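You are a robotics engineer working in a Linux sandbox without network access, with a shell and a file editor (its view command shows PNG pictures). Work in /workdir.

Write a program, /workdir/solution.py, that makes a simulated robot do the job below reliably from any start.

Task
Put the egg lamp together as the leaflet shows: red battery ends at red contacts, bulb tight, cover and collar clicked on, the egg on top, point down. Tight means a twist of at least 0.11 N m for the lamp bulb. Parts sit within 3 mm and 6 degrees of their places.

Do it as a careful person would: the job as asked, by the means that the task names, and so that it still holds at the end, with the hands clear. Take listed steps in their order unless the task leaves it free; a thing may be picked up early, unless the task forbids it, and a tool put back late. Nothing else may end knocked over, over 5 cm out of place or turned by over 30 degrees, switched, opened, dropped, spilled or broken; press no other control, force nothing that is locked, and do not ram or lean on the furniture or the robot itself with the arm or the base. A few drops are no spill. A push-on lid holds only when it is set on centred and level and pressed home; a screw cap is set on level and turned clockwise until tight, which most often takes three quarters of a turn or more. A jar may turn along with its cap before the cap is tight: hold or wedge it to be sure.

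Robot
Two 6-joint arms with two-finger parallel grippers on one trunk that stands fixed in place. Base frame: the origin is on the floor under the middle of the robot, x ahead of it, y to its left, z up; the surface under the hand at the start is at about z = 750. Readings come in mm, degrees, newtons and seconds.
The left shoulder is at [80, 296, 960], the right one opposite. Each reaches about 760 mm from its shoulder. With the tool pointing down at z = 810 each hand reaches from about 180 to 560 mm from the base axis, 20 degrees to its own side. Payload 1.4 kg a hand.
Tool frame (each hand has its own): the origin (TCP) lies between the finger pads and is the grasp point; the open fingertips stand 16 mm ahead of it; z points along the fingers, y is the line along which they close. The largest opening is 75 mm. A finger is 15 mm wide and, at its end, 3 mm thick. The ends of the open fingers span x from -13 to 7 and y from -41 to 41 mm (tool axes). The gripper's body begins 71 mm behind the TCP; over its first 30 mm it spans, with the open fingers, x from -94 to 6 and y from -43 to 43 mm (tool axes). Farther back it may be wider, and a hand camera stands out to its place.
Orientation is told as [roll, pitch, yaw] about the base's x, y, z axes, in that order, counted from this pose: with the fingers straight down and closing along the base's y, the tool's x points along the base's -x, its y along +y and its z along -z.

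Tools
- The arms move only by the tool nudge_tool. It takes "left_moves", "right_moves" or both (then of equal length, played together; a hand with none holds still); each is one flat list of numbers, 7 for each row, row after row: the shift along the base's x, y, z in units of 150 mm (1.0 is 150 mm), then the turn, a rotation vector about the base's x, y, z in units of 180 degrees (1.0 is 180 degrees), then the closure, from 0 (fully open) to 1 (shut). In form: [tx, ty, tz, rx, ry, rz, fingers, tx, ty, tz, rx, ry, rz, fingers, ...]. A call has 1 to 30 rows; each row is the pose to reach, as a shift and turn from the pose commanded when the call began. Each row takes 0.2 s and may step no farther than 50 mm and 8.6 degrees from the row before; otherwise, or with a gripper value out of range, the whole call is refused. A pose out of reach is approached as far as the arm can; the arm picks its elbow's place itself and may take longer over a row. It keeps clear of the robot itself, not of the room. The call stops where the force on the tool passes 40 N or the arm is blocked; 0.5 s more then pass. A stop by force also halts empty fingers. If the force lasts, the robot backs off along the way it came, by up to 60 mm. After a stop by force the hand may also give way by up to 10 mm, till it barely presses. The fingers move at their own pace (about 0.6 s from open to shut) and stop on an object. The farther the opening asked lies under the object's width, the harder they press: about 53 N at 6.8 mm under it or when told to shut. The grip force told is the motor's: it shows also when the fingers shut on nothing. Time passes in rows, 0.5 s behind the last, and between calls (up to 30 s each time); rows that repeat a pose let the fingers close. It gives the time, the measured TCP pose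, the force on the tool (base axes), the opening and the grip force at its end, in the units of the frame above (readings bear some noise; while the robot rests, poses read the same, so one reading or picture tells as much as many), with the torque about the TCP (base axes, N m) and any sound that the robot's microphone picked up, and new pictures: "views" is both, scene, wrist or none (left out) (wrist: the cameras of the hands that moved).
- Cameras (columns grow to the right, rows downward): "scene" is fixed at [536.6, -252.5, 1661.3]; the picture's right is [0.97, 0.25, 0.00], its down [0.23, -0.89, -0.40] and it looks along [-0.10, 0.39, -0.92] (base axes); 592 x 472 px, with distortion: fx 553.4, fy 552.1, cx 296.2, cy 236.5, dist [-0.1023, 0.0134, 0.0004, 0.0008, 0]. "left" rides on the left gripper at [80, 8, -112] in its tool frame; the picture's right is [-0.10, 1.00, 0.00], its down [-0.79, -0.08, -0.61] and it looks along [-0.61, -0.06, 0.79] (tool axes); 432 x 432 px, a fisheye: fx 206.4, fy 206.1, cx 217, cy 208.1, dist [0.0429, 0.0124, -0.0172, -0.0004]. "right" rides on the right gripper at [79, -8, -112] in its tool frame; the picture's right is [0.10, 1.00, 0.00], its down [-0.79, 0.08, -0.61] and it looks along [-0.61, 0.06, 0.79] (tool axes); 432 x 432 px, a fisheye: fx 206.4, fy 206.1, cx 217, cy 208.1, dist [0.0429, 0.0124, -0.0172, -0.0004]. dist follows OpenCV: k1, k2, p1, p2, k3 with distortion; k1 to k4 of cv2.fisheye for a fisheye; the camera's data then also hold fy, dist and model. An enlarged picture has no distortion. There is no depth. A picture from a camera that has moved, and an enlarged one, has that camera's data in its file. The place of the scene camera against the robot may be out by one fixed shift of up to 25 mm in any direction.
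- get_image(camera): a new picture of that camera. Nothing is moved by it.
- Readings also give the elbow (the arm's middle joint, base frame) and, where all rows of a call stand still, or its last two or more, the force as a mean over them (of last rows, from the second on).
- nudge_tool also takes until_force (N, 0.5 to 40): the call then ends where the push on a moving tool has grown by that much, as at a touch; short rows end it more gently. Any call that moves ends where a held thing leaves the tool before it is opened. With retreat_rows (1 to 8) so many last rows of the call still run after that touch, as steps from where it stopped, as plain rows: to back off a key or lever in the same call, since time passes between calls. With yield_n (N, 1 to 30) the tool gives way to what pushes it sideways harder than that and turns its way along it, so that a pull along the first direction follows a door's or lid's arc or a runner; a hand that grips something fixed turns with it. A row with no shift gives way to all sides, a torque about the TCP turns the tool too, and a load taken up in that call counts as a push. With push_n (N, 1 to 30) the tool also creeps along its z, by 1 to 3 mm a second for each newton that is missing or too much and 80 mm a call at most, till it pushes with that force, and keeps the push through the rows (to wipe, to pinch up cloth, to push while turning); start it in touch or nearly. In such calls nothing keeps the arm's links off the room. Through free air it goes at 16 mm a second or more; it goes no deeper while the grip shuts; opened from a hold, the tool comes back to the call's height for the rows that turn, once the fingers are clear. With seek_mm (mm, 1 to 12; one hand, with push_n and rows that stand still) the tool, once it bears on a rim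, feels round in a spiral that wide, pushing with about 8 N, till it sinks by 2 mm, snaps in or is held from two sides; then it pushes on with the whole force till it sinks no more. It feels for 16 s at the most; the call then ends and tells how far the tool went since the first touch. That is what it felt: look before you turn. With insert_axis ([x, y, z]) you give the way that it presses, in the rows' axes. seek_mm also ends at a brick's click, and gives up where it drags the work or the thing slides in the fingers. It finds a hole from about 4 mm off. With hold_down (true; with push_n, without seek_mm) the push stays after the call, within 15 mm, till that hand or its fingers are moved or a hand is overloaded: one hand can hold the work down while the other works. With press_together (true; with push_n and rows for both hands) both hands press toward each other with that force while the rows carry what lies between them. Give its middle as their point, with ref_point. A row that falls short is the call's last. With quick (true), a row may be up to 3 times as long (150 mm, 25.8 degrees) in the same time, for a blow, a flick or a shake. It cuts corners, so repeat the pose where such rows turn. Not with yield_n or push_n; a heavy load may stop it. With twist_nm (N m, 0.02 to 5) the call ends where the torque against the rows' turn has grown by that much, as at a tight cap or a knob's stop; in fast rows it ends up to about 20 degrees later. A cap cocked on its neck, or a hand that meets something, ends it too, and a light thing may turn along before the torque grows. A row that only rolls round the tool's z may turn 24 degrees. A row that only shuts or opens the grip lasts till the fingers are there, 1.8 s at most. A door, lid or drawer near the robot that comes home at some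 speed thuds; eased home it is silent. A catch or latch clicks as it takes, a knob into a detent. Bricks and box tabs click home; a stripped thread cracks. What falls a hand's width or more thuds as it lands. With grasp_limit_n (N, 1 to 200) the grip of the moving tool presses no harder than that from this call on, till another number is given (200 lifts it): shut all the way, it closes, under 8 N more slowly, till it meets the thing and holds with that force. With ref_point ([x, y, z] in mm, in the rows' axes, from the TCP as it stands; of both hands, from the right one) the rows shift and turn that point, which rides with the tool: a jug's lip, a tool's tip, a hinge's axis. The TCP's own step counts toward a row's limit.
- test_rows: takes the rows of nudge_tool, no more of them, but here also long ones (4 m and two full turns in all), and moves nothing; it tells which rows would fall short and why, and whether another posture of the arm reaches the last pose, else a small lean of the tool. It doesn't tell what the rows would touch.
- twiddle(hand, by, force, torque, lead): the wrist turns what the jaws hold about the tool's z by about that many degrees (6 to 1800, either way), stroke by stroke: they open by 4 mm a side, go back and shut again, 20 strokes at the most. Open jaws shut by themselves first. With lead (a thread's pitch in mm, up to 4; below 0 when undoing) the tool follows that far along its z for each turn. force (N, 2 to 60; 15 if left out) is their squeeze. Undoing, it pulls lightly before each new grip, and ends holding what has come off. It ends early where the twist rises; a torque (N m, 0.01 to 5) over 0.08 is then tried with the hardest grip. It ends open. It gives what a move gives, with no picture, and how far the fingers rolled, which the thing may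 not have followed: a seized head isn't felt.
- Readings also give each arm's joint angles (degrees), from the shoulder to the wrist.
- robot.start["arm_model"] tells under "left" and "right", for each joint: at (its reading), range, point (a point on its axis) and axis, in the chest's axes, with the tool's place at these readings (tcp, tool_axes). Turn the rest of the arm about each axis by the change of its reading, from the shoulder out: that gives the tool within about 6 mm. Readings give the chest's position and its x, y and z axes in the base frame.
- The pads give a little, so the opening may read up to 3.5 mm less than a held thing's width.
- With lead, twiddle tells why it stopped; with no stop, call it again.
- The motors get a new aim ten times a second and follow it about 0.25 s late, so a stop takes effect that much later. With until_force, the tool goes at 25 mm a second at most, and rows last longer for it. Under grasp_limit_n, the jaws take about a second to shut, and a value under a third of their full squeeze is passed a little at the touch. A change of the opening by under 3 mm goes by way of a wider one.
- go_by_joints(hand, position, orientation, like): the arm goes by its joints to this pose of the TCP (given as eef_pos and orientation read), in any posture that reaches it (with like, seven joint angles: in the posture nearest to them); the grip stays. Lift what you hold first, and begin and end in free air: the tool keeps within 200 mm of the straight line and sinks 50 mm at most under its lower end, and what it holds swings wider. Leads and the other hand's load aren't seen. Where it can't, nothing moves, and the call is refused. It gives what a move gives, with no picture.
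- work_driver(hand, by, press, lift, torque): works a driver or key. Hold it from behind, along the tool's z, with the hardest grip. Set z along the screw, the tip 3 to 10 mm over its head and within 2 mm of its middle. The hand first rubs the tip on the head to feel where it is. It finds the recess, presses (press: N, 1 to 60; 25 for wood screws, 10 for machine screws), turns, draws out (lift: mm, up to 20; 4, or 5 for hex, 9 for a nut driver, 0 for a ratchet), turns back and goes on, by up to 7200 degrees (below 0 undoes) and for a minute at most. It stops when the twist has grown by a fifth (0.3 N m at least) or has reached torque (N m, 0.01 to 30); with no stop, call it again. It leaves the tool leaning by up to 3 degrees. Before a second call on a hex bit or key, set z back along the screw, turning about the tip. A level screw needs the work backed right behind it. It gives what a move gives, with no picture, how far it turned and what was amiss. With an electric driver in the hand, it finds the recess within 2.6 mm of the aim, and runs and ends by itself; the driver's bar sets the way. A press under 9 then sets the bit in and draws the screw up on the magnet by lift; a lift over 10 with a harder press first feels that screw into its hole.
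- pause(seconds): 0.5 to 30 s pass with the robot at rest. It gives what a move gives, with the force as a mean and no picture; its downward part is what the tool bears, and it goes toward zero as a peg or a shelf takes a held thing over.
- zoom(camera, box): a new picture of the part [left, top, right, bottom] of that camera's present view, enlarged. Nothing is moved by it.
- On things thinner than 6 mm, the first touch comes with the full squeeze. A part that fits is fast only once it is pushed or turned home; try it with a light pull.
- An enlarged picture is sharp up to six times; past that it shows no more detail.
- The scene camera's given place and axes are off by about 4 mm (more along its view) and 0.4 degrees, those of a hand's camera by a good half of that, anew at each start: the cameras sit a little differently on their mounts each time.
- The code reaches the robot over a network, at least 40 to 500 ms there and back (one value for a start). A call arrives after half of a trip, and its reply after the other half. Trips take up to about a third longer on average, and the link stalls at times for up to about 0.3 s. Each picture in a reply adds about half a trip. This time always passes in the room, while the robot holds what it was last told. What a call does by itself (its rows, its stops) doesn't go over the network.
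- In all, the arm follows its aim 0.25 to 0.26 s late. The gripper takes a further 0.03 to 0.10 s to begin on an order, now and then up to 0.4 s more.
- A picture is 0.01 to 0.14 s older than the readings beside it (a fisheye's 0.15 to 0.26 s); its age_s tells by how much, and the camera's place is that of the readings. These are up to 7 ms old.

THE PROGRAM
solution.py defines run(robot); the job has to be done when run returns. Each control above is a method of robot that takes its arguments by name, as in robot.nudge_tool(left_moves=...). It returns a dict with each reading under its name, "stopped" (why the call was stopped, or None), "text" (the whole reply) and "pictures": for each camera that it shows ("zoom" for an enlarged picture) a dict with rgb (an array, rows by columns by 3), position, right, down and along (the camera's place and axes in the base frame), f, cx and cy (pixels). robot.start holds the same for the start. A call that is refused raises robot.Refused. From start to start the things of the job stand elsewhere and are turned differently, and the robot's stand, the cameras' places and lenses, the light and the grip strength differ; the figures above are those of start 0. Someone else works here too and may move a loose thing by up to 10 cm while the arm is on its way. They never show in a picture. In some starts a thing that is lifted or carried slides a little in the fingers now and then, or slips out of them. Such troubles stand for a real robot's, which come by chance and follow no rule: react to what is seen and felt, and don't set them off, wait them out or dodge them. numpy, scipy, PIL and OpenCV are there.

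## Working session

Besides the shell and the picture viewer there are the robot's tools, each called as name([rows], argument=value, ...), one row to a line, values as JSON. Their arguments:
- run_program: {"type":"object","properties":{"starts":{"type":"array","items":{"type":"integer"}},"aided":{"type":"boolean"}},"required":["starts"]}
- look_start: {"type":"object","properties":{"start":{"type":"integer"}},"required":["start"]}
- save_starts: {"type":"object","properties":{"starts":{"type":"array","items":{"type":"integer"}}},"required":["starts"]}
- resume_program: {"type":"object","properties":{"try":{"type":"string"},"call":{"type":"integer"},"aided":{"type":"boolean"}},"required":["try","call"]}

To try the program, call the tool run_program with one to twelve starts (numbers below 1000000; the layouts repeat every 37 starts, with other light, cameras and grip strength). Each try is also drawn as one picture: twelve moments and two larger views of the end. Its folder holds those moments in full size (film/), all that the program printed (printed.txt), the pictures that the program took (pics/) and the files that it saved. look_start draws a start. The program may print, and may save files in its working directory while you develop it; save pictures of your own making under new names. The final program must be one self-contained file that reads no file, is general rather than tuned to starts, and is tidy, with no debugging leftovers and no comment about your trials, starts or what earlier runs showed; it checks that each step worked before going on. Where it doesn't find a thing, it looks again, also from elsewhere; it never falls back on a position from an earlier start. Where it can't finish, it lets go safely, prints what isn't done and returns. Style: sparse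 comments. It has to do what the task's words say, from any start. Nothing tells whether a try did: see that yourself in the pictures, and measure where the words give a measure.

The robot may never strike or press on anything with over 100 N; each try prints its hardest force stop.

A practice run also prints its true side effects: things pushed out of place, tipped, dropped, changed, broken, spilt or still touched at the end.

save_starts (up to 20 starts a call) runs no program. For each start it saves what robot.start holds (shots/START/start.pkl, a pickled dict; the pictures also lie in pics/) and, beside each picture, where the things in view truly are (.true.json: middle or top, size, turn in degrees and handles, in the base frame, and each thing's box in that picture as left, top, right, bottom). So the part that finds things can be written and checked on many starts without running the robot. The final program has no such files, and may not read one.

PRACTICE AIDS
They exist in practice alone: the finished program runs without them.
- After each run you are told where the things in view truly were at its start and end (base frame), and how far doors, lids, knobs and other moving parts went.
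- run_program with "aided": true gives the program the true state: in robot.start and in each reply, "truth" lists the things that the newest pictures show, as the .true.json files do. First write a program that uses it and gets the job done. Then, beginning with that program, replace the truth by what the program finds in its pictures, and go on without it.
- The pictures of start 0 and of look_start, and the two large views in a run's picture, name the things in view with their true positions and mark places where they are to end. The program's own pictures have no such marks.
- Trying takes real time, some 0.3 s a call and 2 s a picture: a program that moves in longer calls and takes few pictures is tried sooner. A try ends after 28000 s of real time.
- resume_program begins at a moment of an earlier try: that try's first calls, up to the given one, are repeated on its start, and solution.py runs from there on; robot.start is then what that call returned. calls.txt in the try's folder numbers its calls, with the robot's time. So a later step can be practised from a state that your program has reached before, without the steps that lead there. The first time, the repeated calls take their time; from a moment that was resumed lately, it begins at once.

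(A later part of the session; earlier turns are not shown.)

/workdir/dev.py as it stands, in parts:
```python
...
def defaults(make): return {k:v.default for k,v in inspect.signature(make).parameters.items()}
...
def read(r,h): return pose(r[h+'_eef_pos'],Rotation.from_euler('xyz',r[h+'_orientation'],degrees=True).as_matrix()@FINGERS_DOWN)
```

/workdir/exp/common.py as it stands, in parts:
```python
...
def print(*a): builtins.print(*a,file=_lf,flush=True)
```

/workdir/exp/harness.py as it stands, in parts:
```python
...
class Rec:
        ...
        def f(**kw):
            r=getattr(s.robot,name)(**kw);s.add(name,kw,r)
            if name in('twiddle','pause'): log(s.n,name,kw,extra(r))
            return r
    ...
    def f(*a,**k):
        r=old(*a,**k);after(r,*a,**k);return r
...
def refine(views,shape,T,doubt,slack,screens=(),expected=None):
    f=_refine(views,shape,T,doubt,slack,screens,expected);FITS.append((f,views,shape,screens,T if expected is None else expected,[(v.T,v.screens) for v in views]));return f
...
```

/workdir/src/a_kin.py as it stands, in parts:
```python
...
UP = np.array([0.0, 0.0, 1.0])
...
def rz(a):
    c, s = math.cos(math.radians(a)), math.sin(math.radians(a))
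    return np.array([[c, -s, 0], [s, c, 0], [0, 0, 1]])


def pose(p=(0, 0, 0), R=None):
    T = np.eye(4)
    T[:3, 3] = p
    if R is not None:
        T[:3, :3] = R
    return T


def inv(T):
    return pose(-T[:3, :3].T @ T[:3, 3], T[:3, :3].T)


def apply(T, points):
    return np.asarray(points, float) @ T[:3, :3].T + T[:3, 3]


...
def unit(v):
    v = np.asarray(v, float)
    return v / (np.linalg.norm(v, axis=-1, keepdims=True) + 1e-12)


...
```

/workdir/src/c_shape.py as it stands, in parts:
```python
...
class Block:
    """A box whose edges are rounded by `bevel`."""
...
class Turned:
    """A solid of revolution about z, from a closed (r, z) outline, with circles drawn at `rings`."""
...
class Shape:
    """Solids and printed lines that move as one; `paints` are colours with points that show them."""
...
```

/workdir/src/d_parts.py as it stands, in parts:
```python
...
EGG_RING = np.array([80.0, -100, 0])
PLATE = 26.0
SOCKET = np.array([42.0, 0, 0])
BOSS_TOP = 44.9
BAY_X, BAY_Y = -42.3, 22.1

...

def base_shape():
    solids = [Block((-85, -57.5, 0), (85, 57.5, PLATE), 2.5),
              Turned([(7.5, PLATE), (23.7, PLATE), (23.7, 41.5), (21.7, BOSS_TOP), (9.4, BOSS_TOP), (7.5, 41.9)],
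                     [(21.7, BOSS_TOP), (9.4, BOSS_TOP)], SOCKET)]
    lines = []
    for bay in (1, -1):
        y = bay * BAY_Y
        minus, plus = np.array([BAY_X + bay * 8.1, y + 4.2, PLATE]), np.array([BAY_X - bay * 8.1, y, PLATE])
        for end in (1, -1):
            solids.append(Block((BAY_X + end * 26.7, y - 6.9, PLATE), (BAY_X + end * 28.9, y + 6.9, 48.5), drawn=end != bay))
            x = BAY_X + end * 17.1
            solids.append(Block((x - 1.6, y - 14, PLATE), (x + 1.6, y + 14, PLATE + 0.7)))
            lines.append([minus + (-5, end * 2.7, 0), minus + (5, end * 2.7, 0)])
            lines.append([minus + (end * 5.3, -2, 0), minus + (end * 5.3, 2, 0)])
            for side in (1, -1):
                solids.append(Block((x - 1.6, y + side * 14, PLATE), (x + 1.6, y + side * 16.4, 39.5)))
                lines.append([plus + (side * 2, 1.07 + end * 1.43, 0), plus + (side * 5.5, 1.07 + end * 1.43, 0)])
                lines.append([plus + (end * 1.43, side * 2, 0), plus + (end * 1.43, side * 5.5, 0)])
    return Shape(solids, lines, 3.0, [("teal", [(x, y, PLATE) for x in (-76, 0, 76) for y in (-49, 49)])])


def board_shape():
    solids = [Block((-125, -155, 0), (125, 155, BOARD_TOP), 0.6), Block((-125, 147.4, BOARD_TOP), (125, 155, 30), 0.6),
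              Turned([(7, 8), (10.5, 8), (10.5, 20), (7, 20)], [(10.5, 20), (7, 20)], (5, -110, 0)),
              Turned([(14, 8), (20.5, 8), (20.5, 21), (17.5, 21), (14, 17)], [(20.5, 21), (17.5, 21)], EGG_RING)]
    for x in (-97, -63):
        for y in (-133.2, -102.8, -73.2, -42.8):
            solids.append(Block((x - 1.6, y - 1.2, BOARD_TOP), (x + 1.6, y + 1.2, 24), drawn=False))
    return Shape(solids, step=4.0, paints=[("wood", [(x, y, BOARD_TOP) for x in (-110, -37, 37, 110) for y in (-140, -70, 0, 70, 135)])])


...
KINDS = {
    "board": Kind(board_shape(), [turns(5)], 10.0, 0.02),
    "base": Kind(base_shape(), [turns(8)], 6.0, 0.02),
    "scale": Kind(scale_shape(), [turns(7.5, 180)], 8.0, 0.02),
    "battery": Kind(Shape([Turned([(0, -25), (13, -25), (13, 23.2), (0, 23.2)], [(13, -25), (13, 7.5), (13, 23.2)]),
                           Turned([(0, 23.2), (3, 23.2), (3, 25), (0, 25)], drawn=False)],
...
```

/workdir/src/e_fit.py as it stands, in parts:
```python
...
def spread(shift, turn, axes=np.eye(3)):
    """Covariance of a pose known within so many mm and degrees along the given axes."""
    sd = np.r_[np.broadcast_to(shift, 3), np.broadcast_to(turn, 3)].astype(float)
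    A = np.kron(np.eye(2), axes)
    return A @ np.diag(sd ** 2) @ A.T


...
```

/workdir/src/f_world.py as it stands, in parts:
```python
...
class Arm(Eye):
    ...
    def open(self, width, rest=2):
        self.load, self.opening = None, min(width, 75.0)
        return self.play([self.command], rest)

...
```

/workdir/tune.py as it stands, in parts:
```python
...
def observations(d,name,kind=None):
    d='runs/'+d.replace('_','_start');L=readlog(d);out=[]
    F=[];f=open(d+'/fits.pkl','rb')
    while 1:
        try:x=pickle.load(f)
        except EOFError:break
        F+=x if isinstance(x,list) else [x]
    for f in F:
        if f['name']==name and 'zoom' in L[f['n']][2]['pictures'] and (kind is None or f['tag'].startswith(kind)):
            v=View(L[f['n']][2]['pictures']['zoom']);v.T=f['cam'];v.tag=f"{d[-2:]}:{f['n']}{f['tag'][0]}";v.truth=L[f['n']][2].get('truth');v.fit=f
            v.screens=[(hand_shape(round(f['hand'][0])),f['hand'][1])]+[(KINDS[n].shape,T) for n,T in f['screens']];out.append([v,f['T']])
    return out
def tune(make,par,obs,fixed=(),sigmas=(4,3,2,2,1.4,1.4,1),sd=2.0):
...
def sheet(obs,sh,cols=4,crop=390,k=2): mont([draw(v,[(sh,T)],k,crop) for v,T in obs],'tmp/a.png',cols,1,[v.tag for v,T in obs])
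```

View /workdir/tmp/a.png

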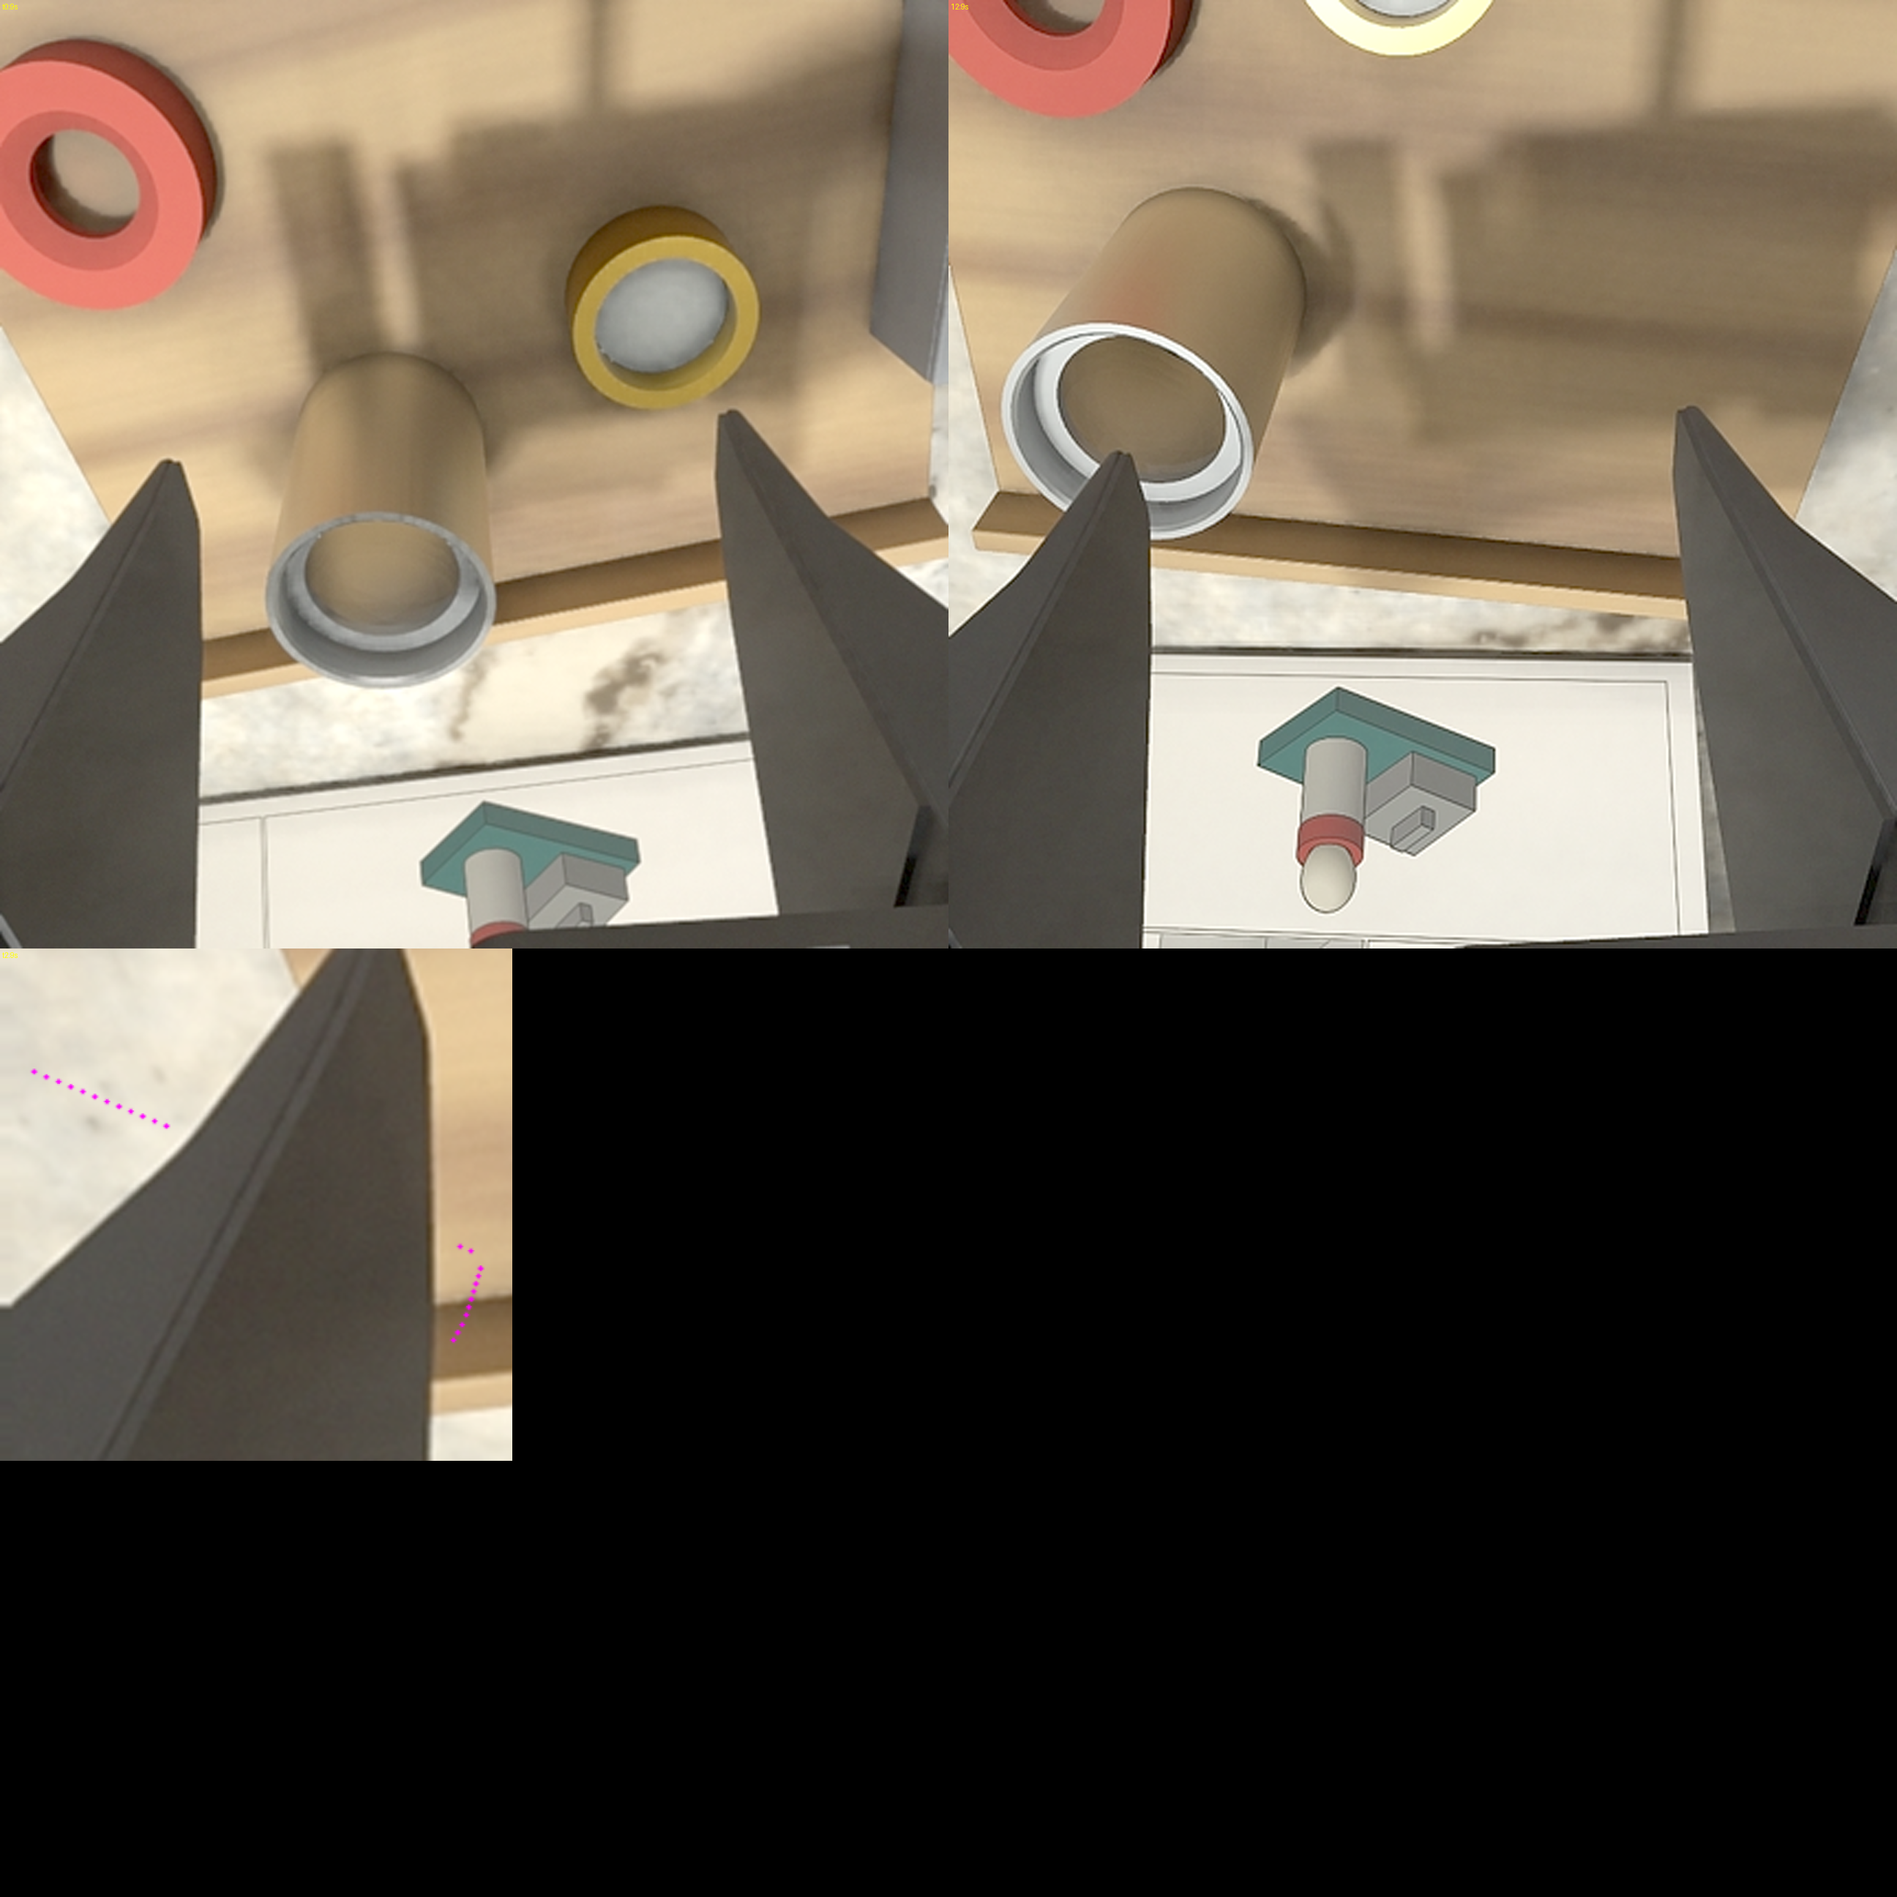

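```bash
cd /workdir && sed -i "s/if f\['name'\]==name and/if f['name']==name and f['n']>24 and/" tune.py && cat > tmp/q4.py <<'E'
import sys;sys.path.insert(0,'/workdir')
from tune import *
O=observations('009_2','base')
obs=observations('009_0','base')[:1]+observations('009_12','base')[:1]+[o for o in O if o[0].tag in('t2:52s','t2:303s')]
sheet(obs,KINDS['base'].shape,2,650,2)
E
python3 tmp/q4.py
```

```text
(no output)
```

View /workdir/tmp/a.png

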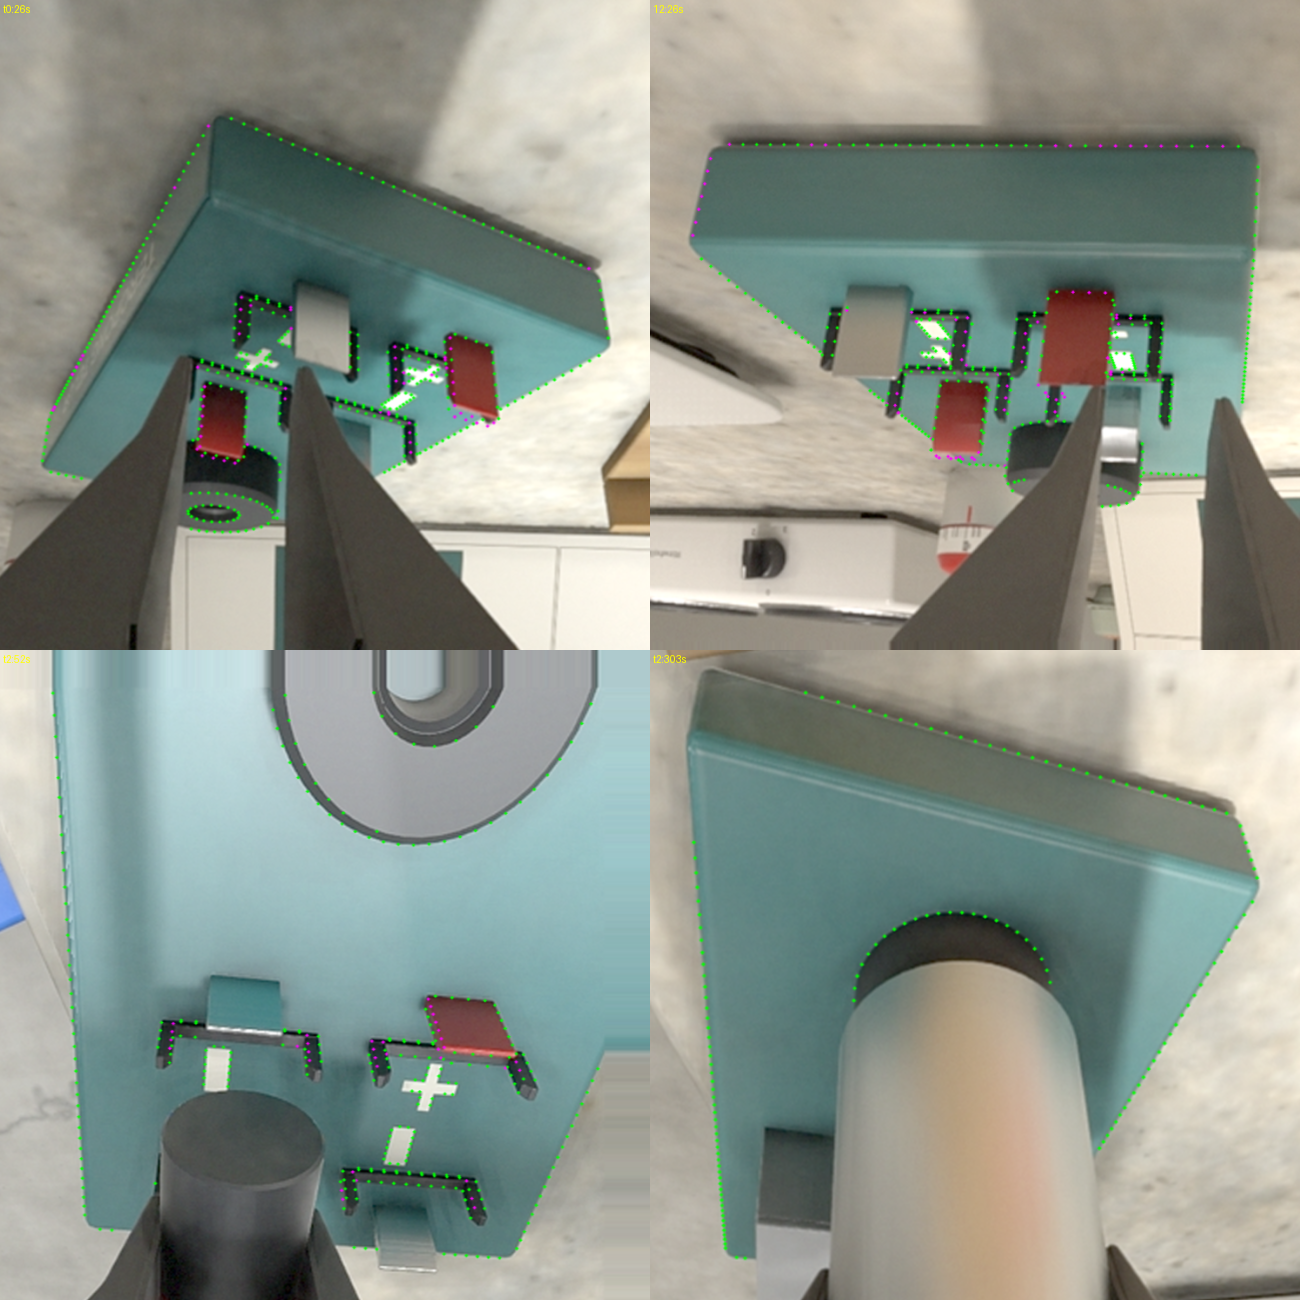

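```bash
cd /workdir && cat > tmp/q5.py <<'E'
import sys;sys.path.insert(0,'/workdir')
from tune import *
P0=28.
def make(z0=2.,bev=2.5,sx=42.,rb=23.7,zb=43.5,rt=21.7,zt=46.9,ri=9.4,bx=-42.3,by=22.1,mx=8.1,my=4.2,px=8.1,t0=26.7,t1=28.9,tw=6.9,tz=49.,cx=17.1,cw=1.6,cz=1.5,y0=14.,y1=16.4,pz=41.5,mw=2.7,ml=5.3,pw=1.43,po=1.07):
    solids=[Block((-85,-57.5,z0),(85,57.5,P0),bev),Turned([(7.5,P0),(rb,P0),(rb,zb),(rt,zt),(ri,zt),(7.5,zt-3)],[(rt,zt),(ri,zt)],(sx,0,0))];lines=[]
    for bay in (1,-1):
        y=bay*by;minus,plus=np.array([bx+bay*mx,y+my,P0]),np.array([bx-bay*px,y,P0])
        for end in (1,-1):
            solids.append(Block((bx+end*t0,y-tw,P0),(bx+end*t1,y+tw,tz),drawn=end!=bay));x=bx+end*cx
            solids.append(Block((x-cw,y-y0,P0),(x+cw,y+y0,P0+cz)))
            lines+=[[minus+(-5,end*mw,0),minus+(5,end*mw,0)],[minus+(end*ml,-2,0),minus+(end*ml,2,0)]]
            for side in (1,-1):
                solids.append(Block((x-cw,y+side*y0,P0),(x+cw,y+side*y1,pz)))
                lines+=[[plus+(side*2,po+end*pw,0),plus+(side*5.5,po+end*pw,0)],[plus+(end*pw,side*2,0),plus+(end*pw,side*5.5,0)]]
    return Shape(solids,lines,3.0)
obs=observations('009_0','base')+observations('009_12','base')+[o for s in (1,2) for o in observations(f'009_{s}','base') if o[0].fit['n']<310 and float(o[0].fit['tag'].split()[-1])>.6][::3]
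print(len(obs));par=tune(make,defaults(make),obs,sigmas=(4,3,2,1.4,1.4,1))
sheet([obs[0],obs[2],obs[5],obs[6]],make(**par),2,560,2)
E
OMP_NUM_THREADS=1 python3 tmp/q5.py &
cat > tmp/q6.py <<'E'
import sys;sys.path.insert(0,'/workdir')
from tune import *
def ob(n,k=None):return [o for s in (1,2) for o in observations(f'009_{s}',n,k)]
ims=[];labs=[]
for n in('battery','cover','bulb','chimney','lens','collar'):
    O=ob(n);print(n,[(v.tag,v.fit['tag'].split()[-1]) for v,T in O if v.tag[1]=='2'][:14])
E
OMP_NUM_THREADS=1 python3 tmp/q6.py | cut -c1-330; wait
```

```text
battery [('t2:42s', '0.82'), ('t2:44s', '0.76'), ('t2:49l', '0.76'), ('t2:52l', '0.80'), ('t2:56l', '0.82'), ('t2:60l', '0.82'), ('t2:64l', '0.80'), ('t2:68l', '0.79'), ('t2:76s', '0.87'), ('t2:79s', '0.77'), ('t2:82s', '0.84'), ('t2:85l', '0.81'), ('t2:88l', '0.83'), ('t2:92l', '0.85')]
cover [('t2:108s', '0.74'), ('t2:111s', '0.71'), ('t2:116l', '0.83'), ('t2:118l', '0.89'), ('t2:121l', '0.90'), ('t2:125l', '0.89'), ('t2:127l', '0.90'), ('t2:129l', '0.90'), ('t2:136s', '0.85'), ('t2:139s', '0.85'), ('t2:145l', '0.88'), ('t2:148l', '0.89'), ('t2:152l', '0.88'), ('t2:156s', '0.86')]
bulb [('t2:174s', '0.95'), ('t2:179s', '0.94'), ('t2:184l', '0.83'), ('t2:186l', '0.90'), ('t2:189l', '0.88'), ('t2:193l', '0.91'), ('t2:196l', '0.90'), ('t2:201s', '0.95'), ('t2:203s', '0.96'), ('t2:206s', '0.94'), ('t2:219s', '0.97'), ('t2:222s', '0.97'), ('t2:226s', '0.92'), ('t2:239s', '0.96')]
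chimney [('t2:282s', '0.72'), ('t2:285s', '0.78'), ('t2:290l', '0.81'), ('t2:293l', '0.82'), ('t2:297l', '0.79'), ('t2:299l', '0.80'), ('t2:301l', '0.80'), ('t2:303l', '0.79'), ('t2:311s', '0.81')]
lens [('t2:313s', '0.83'), ('t2:317s', '0.71'), ('t2:320l', '0.76'), ('t2:322l', '0.85'), ('t2:326l', '0.86'), ('t2:331s', '0.86')]
collar [('t2:334s', '0.89'), ('t2:338s', '0.92'), ('t2:344l', '0.89'), ('t2:346l', '0.83'), ('t2:348l', '0.83'), ('t2:352l', '0.85'), ('t2:356l', '0.84'), ('t2:360l', '0.84'), ('t2:368s', '0.54'), ('t2:376s', '0.85'), ('t2:384s', '0.89')]
27
0.876 z0=2.88, bev=3.24, sx=42.20, rb=23.46, zb=43.92, rt=21.52, zt=46.97, ri=9.41, bx=-42.04, by=22.07, mx=8.26, my=4.15, px=7.82, t0=27.05, t1=28.72, tw=7.03, tz=49.33, cx=17.02, cw=1.36, cz=1.69, y0=13.65, y1=16.44, pz=41.50, mw=2.63, ml=5.29, pw=1.38, po=1.08
```

View /workdir/tmp/a.png

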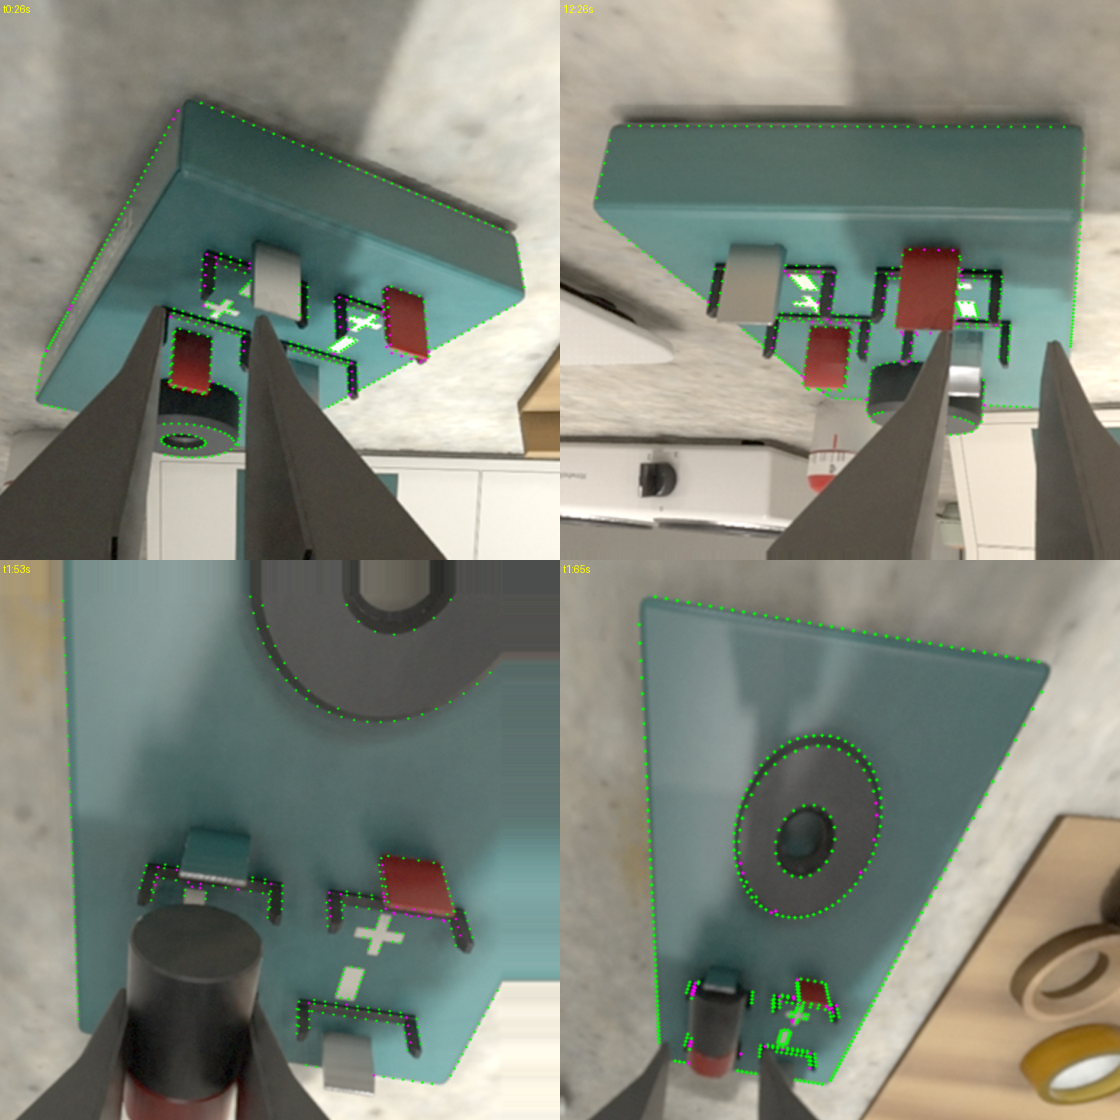

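```bash
cd /workdir && python3 - <<'E'
p='src/d_parts.py';s=open(p).read()
a=s.index("def base_shape");b=s.index("def board_shape")
s=s[:a]+'''def base_shape():
    solids = [Block((-85, -57.5, 3), (85, 57.5, PLATE), 3.0),
              Turned([(7.5, PLATE), (23.5, PLATE), (23.5, 44), (21.5, BOSS_TOP), (9.4, BOSS_TOP), (7.5, 44)],
                     [(21.5, BOSS_TOP), (9.4, BOSS_TOP)], SOCKET)]
    lines = []
    for bay in (1, -1):
        y = bay * BAY_Y
        minus, plus = np.array([BAY_X + bay * 8.2, y + 4.2, PLATE]), np.array([BAY_X - bay * 7.9, y, PLATE])
        for end in (1, -1):
            solids.append(Block((BAY_X + end * 27, y - 7, PLATE), (BAY_X + end * 28.7, y + 7, 49.2), drawn=end != bay))
            x = BAY_X + end * 17
            solids.append(Block((x - 1.4, y - 13.7, PLATE), (x + 1.4, y + 13.7, PLATE + 1.8)))
            lines.append([minus + (-5, end * 2.65, 0), minus + (5, end * 2.65, 0)])
            lines.append([minus + (end * 5.3, -2, 0), minus + (end * 5.3, 2, 0)])
            for side in (1, -1):
                solids.append(Block((x - 1.4, y + side * 13.7, PLATE), (x + 1.4, y + side * 16.4, 44)))
                lines.append([plus + (side * 2, 1.07 + end * 1.4, 0), plus + (side * 5.5, 1.07 + end * 1.4, 0)])
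                lines.append([plus + (end * 1.4, side * 2, 0), plus + (end * 1.4, side * 5.5, 0)])
    return Shape(solids, lines, 3.0, [("teal", [(x, y, PLATE) for x in (-76, 0, 76) for y in (-49, 49)])])


'''+s[b:]
s=s.replace("PLATE = 26.0","PLATE = 28.0").replace("BOSS_TOP = 44.9","BOSS_TOP = 47.0").replace("BAY_X, BAY_Y = -42.3, 22.1","BAY_X, BAY_Y = -42.0, 22.0")
open(p,'w').write(s)
E
cat > tmp/q6.py <<'E'
import sys;sys.path.insert(0,'/workdir')
from tune import *
s=sys.argv[1]
B={v.fit['n']:(v,T) for v,T in observations(s,'base')}
for n in('battery','cover','bulb','chimney','lens','collar','egg'):
  for kind in('load','sight'):
    E=[]
    for v,T in observations(s,n,kind):
        if v.fit['n'] not in B:continue
        vb,Tb=B[v.fit['n']];X=v.T@inv(vb.T)
        fb=refine([vb],KINDS['base'].shape,Tb,spread(5,3),3);f=refine([v],KINDS[n].shape,T,spread(3,3),1)
        rel=inv(X@fb.T)@f.T;cam=apply(inv(X@fb.T),v.T[:3,3])
        b=[t for t in v.truth if t['name'].endswith('base')][0];Bt=inv(pose(b['centre'][:2]+[750],rz(b['yaw'])))
        e=min((rel[:3,3]-apply(Bt,t['centre']) for t in v.truth if t['name'].endswith(n)),key=norm,default=None)
        if e is None:continue
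        d=unit((rel[:3,3]-cam)*[1,1,0]);A=np.array([d,np.cross(UP,d),UP])
        E.append(np.r_[A@e,(A@rel[:3,2])[:2]*57.3*(n!='battery'),fb.score,f.score])
    if E:print(n,kind,len(E),'away,side,up,tilt2',np.median(E,0),'sd',np.std(E,0)[:3])
E
export OMP_NUM_THREADS=1; python3 tmp/q6.py 009_1 >tmp/o1.txt & python3 tmp/q6.py 009_2; wait; cat tmp/o1.txt; grep -E "SET|CHECK |heard" runs/009_start1/out.txt | cut -c1-200 | sed 's/at \[.*heard/heard/'; grep heard runs/009_start2/out.txt | sed 's/at \[.*heard/heard/'
```

```text
battery load 10 away,side,up,tilt2 [ 1.98 -0.62 -1.21  0.    0.    0.84  0.83] sd [0.35 0.15 0.76]
battery sight 2 away,side,up,tilt2 [ 1.05 -0.2  -1.48  0.    0.    0.88  0.87] sd [0.26 0.28 0.18]
cover load 2 away,side,up,tilt2 [-1.08 -0.64  0.72  0.3   0.23  0.92  0.89] sd [0.4  0.18 0.11]
cover sight 3 away,side,up,tilt2 [-0.62 -0.33  0.5  -0.06 -0.13  0.96  0.86] sd [0.3  0.07 0.06]
bulb load 4 away,side,up,tilt2 [ 0.16 -0.46 -1.21 -0.02 -0.08  0.92  0.9 ] sd [0.12 0.36 0.25]
bulb sight 5 away,side,up,tilt2 [-0.08  0.18 -1.28 -2.27 -0.17  0.79  0.98] sd [0.08 0.05 0.53]
chimney load 5 away,side,up,tilt2 [ 0.28 -0.33  0.51  0.25 -0.26  0.96  0.8 ] sd [0.07 0.1  0.31]
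chimney sight 1 away,side,up,tilt2 [2.25 0.43 1.57 1.3  1.33 0.81 0.8 ] sd [0. 0. 0.]
lens load 2 away,side,up,tilt2 [ 1.68  0.45 -0.44  0.38 -0.09  0.99  0.86] sd [0.65 0.37 0.47]
lens sight 1 away,side,up,tilt2 [ 1.89 -0.55 -0.76 -0.66 -0.38  0.91  0.87] sd [0. 0. 0.]
collar load 5 away,side,up,tilt2 [ 0.26  0.04 -0.9   0.05  0.23  0.99  0.84] sd [3.43 5.55 2.66]
collar sight 3 away,side,up,tilt2 [  0.4   -0.22   0.4  -17.46   0.7    0.96   0.91] sd [0.36 0.13 0.16]
battery load 9 away,side,up,tilt2 [ 1.29 -0.46 -1.89  0.    0.    0.79  0.81] sd [0.41 0.19 0.44]
battery sight 2 away,side,up,tilt2 [-0.2  -0.12 -1.39  0.    0.    0.87  0.82] sd [1.63 0.1  1.95]
cover load 4 away,side,up,tilt2 [ 0.18 -0.96  0.5   0.37 -0.19  0.96  0.88] sd [0.19 0.3  0.26]
cover sight 3 away,side,up,tilt2 [-0.99 -0.4   0.43 -0.6  -0.17  0.96  0.72] sd [0.12 0.07 0.27]
bulb load 4 away,side,up,tilt2 [-0.03  0.14 -0.31 -0.32 -0.49  0.86  0.83] sd [0.29 0.1  0.1 ]
bulb sight 5 away,side,up,tilt2 [-2.42 -0.03  2.42  2.87  1.31  0.75  0.98] sd [0.65 0.28 0.78]
chimney load 5 away,side,up,tilt2 [-0.37  1.18  0.15  0.   -0.01  0.94  0.81] sd [0.1  0.2  0.29]
chimney sight 1 away,side,up,tilt2 [-3.32  3.91 -0.53  0.97  3.67  0.59  0.68] sd [0. 0. 0.]
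lens load 5 away,side,up,tilt2 [-1.34 -0.85  0.94  0.19 -0.22  0.8   0.87] sd [0.93 0.8  0.39]
lens sight 1 away,side,up,tilt2 [-2.33  1.51  5.93  0.56 -3.14  0.74  0.44] sd [0. 0. 0.]
   61 SET battery high 1.5 at [-43.4  21.2  41.1] want [-42.3  22.1  39.6]
   65 CHECK battery None [-41.4  22.4  41.5] [-57.3  -0.5  -0.2] TRUE [([30.5, -304.8, 24.0], 11, 93.0), ([-42.7, 22.5, 43.0], 11, -179.0)]
   97 SET battery high 1.1 at [-42.6 -22.1  40.7] want [-42.3 -22.1  39.6]
   101 CHECK battery None [-42.6 -22.   38.9] [57.3  1.4 -0.1] TRUE [([-41.7, -22.1, 43.0], 5, 0.0), ([-42.7, 22.5, 43.0], 11, -179.0)]
128 t306/559 l 12 heard: snap
   128 SET cover high 0.5 at [-42.6  -1.7  52.5] want [-42.3   0.   52. ]
   132 CHECK cover None [-42.5  -1.9  53.1] [-0.2 -0.8 57.3] TRUE [([-42.5, -0.1, 54.0], 0, 0.0)]
   138 CHECK cover None [-41.6  -0.3  52.5] [ 0.6 -0.6 57.3] TRUE [([-42.5, -0.1, 54.0], 0, 0.0)]
   146 CHECK cover None [-41.5  -0.1  52.6] [ 0.6 -0.1 57.3] TRUE [([-42.5, -0.1, 54.0], 0, 0.0)]
147 t354/614 r 15 heard: pop
   173 SET bulb high 1.2 at [42.7 -0.  63.2] want [42.  0. 62.]
   177 CHECK bulb None [43.5 -0.3 63. ] [ 0.1 -0.  57.3] TRUE [([42.4, 0.7, 64.0], 0, 62.0)]
   195 CHECK bulb None [40.9 -2.2 62.7] [-0.2  2.4 57.2] TRUE [([42.4, 0.7, 63.0], 0, -147.0)]
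   216 CHECK bulb None [41.  -2.6 60.9] [-0.6  4.1 57.2] TRUE [([42.4, 0.7, 61.0], 0, 4.0)]
   237 CHECK bulb None [40.9 -2.4 59.5] [-0.   3.7 57.2] TRUE [([42.4, 0.7, 60.0], 0, 156.0)]
   256 CHECK bulb None [40.9 -2.2 58.2] [-0.3  2.9 57.2] TRUE [([42.4, 0.7, 58.0], 0, -52.0)]
   289 SET chimney high 1.0 at [41.6 -1.  66. ] want [42.  0. 65.]
   293 CHECK chimney None [41.2 -0.1 64.7] [-0.7  2.4 57.2] TRUE [([42.4, 0.7, 67.0], 0, 51.0)]
   323 SET lens high 7.8 at [ 42.7  -0.6 111.8] want [ 42.   0. 104.]
32 t125/254 r 3 heard: thud, thud
153 t357/608 r 12 heard: snap
```

```bash
cd /workdir && cat > lg.sh <<'E'
#!/bin/sh
# lg.sh run from to
awk -v a=$2 -v b=$3 '{n=$1+0; if(n>0)c=n} c>=a && c<=b' runs/$(echo $1 | sed 's/_/_start/')/out.txt | sed -E 's/ +/ /g; s/\[ /[/g; s/ \]/]/g; s/ t[0-9]+\/[0-9]+//; s/np.float64//g; s/\. / /g; s/\.\]/]/g; s/\.0,/,/g; s/\.0\]/]/g' | cut -c1-${4:-200}
E
chmod +x lg.sh; ./lg.sh 009_2 343 368 | sed 's/ q \[[^]]*\]//'; echo; ./lg.sh 009_1 141 147 330| sed 's/ q \[[^]]*\]//'; echo; ./lg.sh 009_2 266 279 230
```

```text
343 r 4 at [452.4 35.2 794.3] lag [-0.5 -1.2 -3.9 -0.1 -0.2 -0.2] F [-0.1 0.2 -1.1] w 54.7 23.0 
 344 load True [0.89] d[-0.7 -0.7 -0.1 0.1 0.3 -0] in hand [-0.1 0 11] [-19.9 -0.3 -53.7] |err [-0.3 2.3 1.2] tilt 0.3 true [469, 47, 783] t0 y115.0
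345 r 22 at [448.7 -95.1 898.8] lag [0.3 0.5 0.2 -0.1 -0.1 0.2] F [-0.3 -1.1 -0.6] w 54.7 23.0 
 346 load True [0.83] d[0.1 -0 -0.1 -0 -0 0] in hand [-0.1 -0 11.1] [-19.9 -0.2 -53.7] |err [2.1 -1.9 -1.4] tilt 0.3 true [465, -81, 890] t0 y91.0
 346 sight right base True [0.99, 0.59] d[-0.9 -1.7 -0.2 -0 0 -0.5] |err [2.3 -0.8 0.9] tilt 0.1 true [482, -122, 774] t0 y115.0
347 r 3 at [447.7 -96.9 889.4] lag [-0.2 -0.2 -0.2 -0.2 0 0.3] F [-0.4 0.1 -0.2] w 54.7 22.4 
 348 load True [0.83] d[0 0 -0 0.1 0 -0] in hand [-0.1 -0 11.1] [-19.9 -0.3 -53.7] |err [2.4 -1.8 -0.8] tilt 0.2 true [464, -83, 880] t1 y90.0
 348 sight right base True [0.86] d[-3.2 -1.4 0 -0 -0 0] |err [-0.7 -2.2 0.9] tilt 0.1 true [482, -122, 774] t0 y115.0
349 r 1 at [445.5 -97.2 887.4] lag [0.7 0.9 -2.3 -0.1 -0.2 0.1] F [0.6 0.4 0.1] w 54.7 22.6 
350 r 1 at [445.6 -98.3 888.2] lag [0.8 -0.2 -1.5 -0.1 -0.3 -0.1] F [1.5 0.2 -1] w 54.7 22.7 
351 r 1 at [444 -98.4 889.5] lag [-0.8 -0.3 -0.2 0 0.1 -0] F [-0.3 -0.5 -0.4] w 54.7 22.6 
 352 load True [0.85] d[-0.1 -0.1 0 0 -0 0] in hand [-0.1 -0.1 11.1] [-19.9 -0.3 -53.7] |err [1.6 -1.2 -0.6] tilt 0.1 true [461, -85, 880] t0 y90.0
 352 sight right base True [0.97, 0.45, 0.33] d[2.7 1.8 0.3 0 -0 0] |err [1.8 -0.4 0.9] tilt 0.1 true [482, -122, 774] t0 y115.0
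353 r 1 at [447.9 -96.6 892.1] lag [0.5 -0.3 2.3 0.2 -0.2 -0.1] F [-2.3 -1.8 -0.6] w 54.7 22.9 
354 r 1 at [447.4 -96.2 891.6] lag [0 0.1 1.8 0.1 -0.1 -0] F [-1.7 0.4 0] w 54.7 22.8 
355 r 1 at [446.2 -96.3 890.2] lag [-1.2 -0 0.5 -0.2 0.1 0] F [0 -0.1 -0.1] w 54.7 22.8 
 356 load True [0.84] d[0.1 0.1 -0 -0.1 -0.1 0] in hand [-0.1 -0 11.1] [-19.8 -0.2 -53.8] |err [0.9 0.1 -1.1] tilt 0.3 true [464, -84, 881] t0 y90.0
 356 sight right base True [0.81, 0.5] d[-3.6 -0.4 0 -0 -0 0.2] |err [-1.7 -0.8 0.9] tilt 0.1 true [482, -122, 774] t0 y115.0
357 r 1 at [443.8 -96.7 887.1] lag [0.1 0.1 -2.6 -0.3 0 -0.1] F [1.7 0 0.2] w 54.7 23.1 
358 r 1 at [443.5 -96.5 888] lag [-0.2 0.3 -1.7 -0.3 0.1 0] F [0 -0.7 -1.5] w 54.7 23.0 
359 r 1 at [443.1 -97.1 888.9] lag [-0.6 -0.3 -0.9 -0.1 0.1 -0] F [2.1 1.2 0] w 54.7 22.4 
 360 load True [0.84] d[-0.1 -0.1 0 0.2 -0.1 0] in hand [-0.1 -0.1 11.1] [-19.6 -0.3 -53.8] |err [1.4 0.3 -0.2] tilt 0.1 true [460, -85, 879] t0 y90.0
 360 sight right base True [0.92] d[-2 -0.5 -0.2 0 0 -0] |err [-3.6 -1.3 0.9] tilt 0.1 true [482, -122, 774] t0 y115.0
361 r 1 at [440.6 -98.1 888.9] lag [-1.3 -0.9 -0.8 -0.1 0.3 0] F [1.7 1.1 -0.3] w 54.7 22.7 
362 r 1 at [442.8 -97 891.7] lag [0.9 0.3 1.9 0.1 -0.1 0] F [0.8 -0.7 0.1] w 54.7 22.7 
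363 r 1 at [441.4 -97.7 890.4] lag [-0.5 -0.4 0.7 0 0.1 0] F [1.1 0.7 -0.3] w 54.7 23.0 
364 r 6 at [441.8 -99.6 880.7] lag [-0.1 -2.4 6.1 -0.3 -0.2 -0.2] F [-3.1 -2.4 8.7] w 53.8 22.9 
 364 SET collar high 5.0 at [39.9 1.1 120] want [42 0 115]
365 r 3 at [441.9 -99.8 882.3] lag [0.1 -0.2 1.6 -0 -0.1 -0] F [0.7 0.1 2.1] w 53.8 23.0 
366 r 1 at [441.7 -99.9 882] lag [-0.1 -0.3 1.3 -0 -0.1 -0] F [0.2 0 0.4] w 74.2 0.0 
367 r 7 at [431.1 -102.6 908.9] lag [-0.3 0.3 -1.4 -0.1 -0 0.2] F [0.7 0.1 -0.2] w 74.2 0.1 
 368 sight right base True [0.96] d[5.3 3 0.4 -0 0 -0.1] |err [1.4 1.6 0.9] tilt 0.1 true [482, -122, 774] t0 y115.0
 368 sight right collar True [0.54, 0.42, 0.38] d[-7.1 -1.8 1.9 3.2 -7.1 0.1] |err [2 0.6 -0.2] tilt 7.7 true [458, -87, 874] t18 y94.0
 368 CHECK collar None [41 7.9 123.4] [0.5 7.7 56.8] TRUE [([41.9, 7, 124], 18, -21.0)]
CHECKPOINT collar 368

141 r 1 at [498.6 -103 827] lag [2 0.8 -3.1 0.1 -0.5 0.3] F [0.6 0 11.5] w 49.6 0.1 
142 r 1 at [498.9 -103.4 827.4] lag [2.3 0.4 -2.7 0.2 -0.4 0.1] F [-2.6 -0.5 6.6] w 49.6 0.1 
143 r 1 at [498.4 -103.3 827.8] lag [1.8 0.5 -2.3 0.2 -0.4 0.1] F [1.1 1 7.8] w 49.6 0.1 
144 r 1 at [497.1 -104.5 822.1] lag [0.6 -0.7 -8 -0.2 0.4 0.1] F [-2.2 -1.1 27.7] w 49.6 0.0 {'push_n': 28} 
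145 r 6 at [500.6 -101.7 833.7] lag [4.2 2.3 -19.4 0.2 -0.5 -0.1] F [-0.7 0.4 0.8] w 49.6 0.1 
 146 sight right base True [0.95] d[-0.2 0.3 -0 -0 0.1 0] |err [0.6 -0.3 0.6] tilt 0.0 true [485, -119, 774] t0 y-139.0
 146 sight right cover True [0.72, 0.72, 0.49] d[0.1 -0.2 0.1 0.4 0.3 -0.2] |err [-0.2 -0.9 -1.3] tilt 0.6 true [517, -91, 804] t0 y-139.0
 146 CHECK cover None [-41.5 -0.1 52.6] [0.6 -0.1 57.3] TRUE [([-42.5, -0.1, 54], 0, 0.0)]
 transfer bulb 0.0 ('right', 30, (0.0), 'lean', 10, 48)
147 r 15 at [304.4 19.4 816.1] lag [3.6 1.6 -17.9 0.3 0 -0.8] F [-1.5 -0.6 0.6] w 48.0 0.2 heard: pop

266 r 1 at [447.2 -97.6 822.6] q [34 48 73 62 91 -108] lag [-0.1 -2.7 0.3 0.1 -0 -0.7] F [0.1 0.2 0.4] w 48.1 0.0 
267 r 1 at [446.9 -96.9 821.7] q [34 48 72 62 91 -108] lag [-0.4 -2 -0.6 0.2 0.2 -0.4] F [-1.1 -0.8 -0.8] w 48.1 0.0 
268 r 1 at [447.2 -94.4 821.7] q [34 48 72 62 91 -108] lag [-0.1 0.5 -0.6 0.2 0 -0.1] F [-1.5 -0.4 -0.8] w 48.1 0.1 
269 r 1 at [447.4 -93.6 821.8] q [34 48 72 62 91 -108] lag [0.1 1.3 -0.5 0.3 -0.2 0] F [2.2 1.5 2.2] w 28.8 20.5 {'grasp_limit_n': 25} 
270 r 5 at [448.9 -94.6 820.9] q [34 54 63 65 92 -79] lag [0.4 -0.1 -1.4 0 -0.4 0.7] F [-2.1 -1.7 2.7] w 28.8 21.5 {'push_n': 3, 'twist_nm': 0.25} 
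 TW [-0.03, 0.05, 0.02]
271 r 5 at [450 -94.5 820.8] q [33 59 53 69 92 -50] lag [-0.1 0.4 -0.2 0.3 -0.4 -0.1] F [0 1.1 4.8] w 28.8 21.7 {'push_n': 3, 'twist_nm': 0.25} 
 TW [0, 0.34, 0.05]
272 r 5 at [451.1 -95 820.7] q [31 63 45 72 93 -22] lag [-0 0.4 -0.2 0.2 -0.1 -0.3] F [-1.6 -1 1.3] w 28.8 20.6 {'push_n': 3, 'twist_nm': 0.25} 
 TW [-0.05, 0.01, 0.04]
273 r 5 at [451.8 -95.7 820.4] q [28 63 44 73 94 5] lag [0.1 0.7 -0.4 0.2 -0.1 0.5] F [2.8 2.5 5.8] w 28.8 21.2 {'push_n': 3, 'twist_nm': 0.25} 
 TW [-0.01, -0.03, 0.02]
274 r 5 at [451.6 -97.2 820.1] q [26 60 51 70 94 33] lag [-0.5 0.2 -0.4 0.5 0.1 -0.2] F [2.2 2.1 4.6] w 28.8 21.1 {'push_n': 3, 'twist_nm': 0.25} 
 TW [-0.14, -0.03, 0]
275 r 5 at [450.9 -98.1 819.5] q [24 55 61 66 94 61] lag [-0.2 0.4 -0.6 0.2 0.2 -0.1] F [1.7 1.2 3.5] w 28.8 20.8 {'push_n': 3, 'twist_nm': 0.25} 
 TW [0.02, -0.03, 0.1]
276 r 5 at [450.2 -98.7 819] q [24 49 71 62 94 91] lag [0.2 0.3 -0.6 0.3 0.2 0.1] F [0.9 0.6 3.1] w 28.8 20.9 {'push_n': 3, 'twist_nm': 0.25} 
 TW [0.01, -0.18, 0.04]
277 r 1 at [450.2 -98.9 818.8] q [24 49 71 62 94 91] lag [0 -0.2 -0.2 0 0 0] F [-1 0.2 0] w 48.0 0.0 
278 r 8 at [448.3 -99.1 851.9] q [24 47 67 69 94 91] lag [-1.7 -1.1 -2.1 -0.3 0.4 -0.3] F [-0.5 0.4 -0.6] w 48.0 0.0 
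 279 sight right base True [0.87] d[0.5 -0.8 0.2 0 0.1 -0.1] |err [-0.7 -2.6 0.6] tilt 0.0 true [482, -122, 774] t0 y115.0
 279 sight right bulb True [0.97] d[1.5 -1.5 -0.9 -0.5 -0.4 0] |err [-1.1 -1.6 -2.5] tilt 0.7 true [464, -84, 808] t0 y20.0
 279 CHECK bulb None [42.8 0 55.4] [-0.6 -0.3 57.3] TRUE [([42, 0.3, 58], 0, -95.0)]
 transfer chimney 2.28 ('left', 54, (1.05), 'lean', 30, 72)
```

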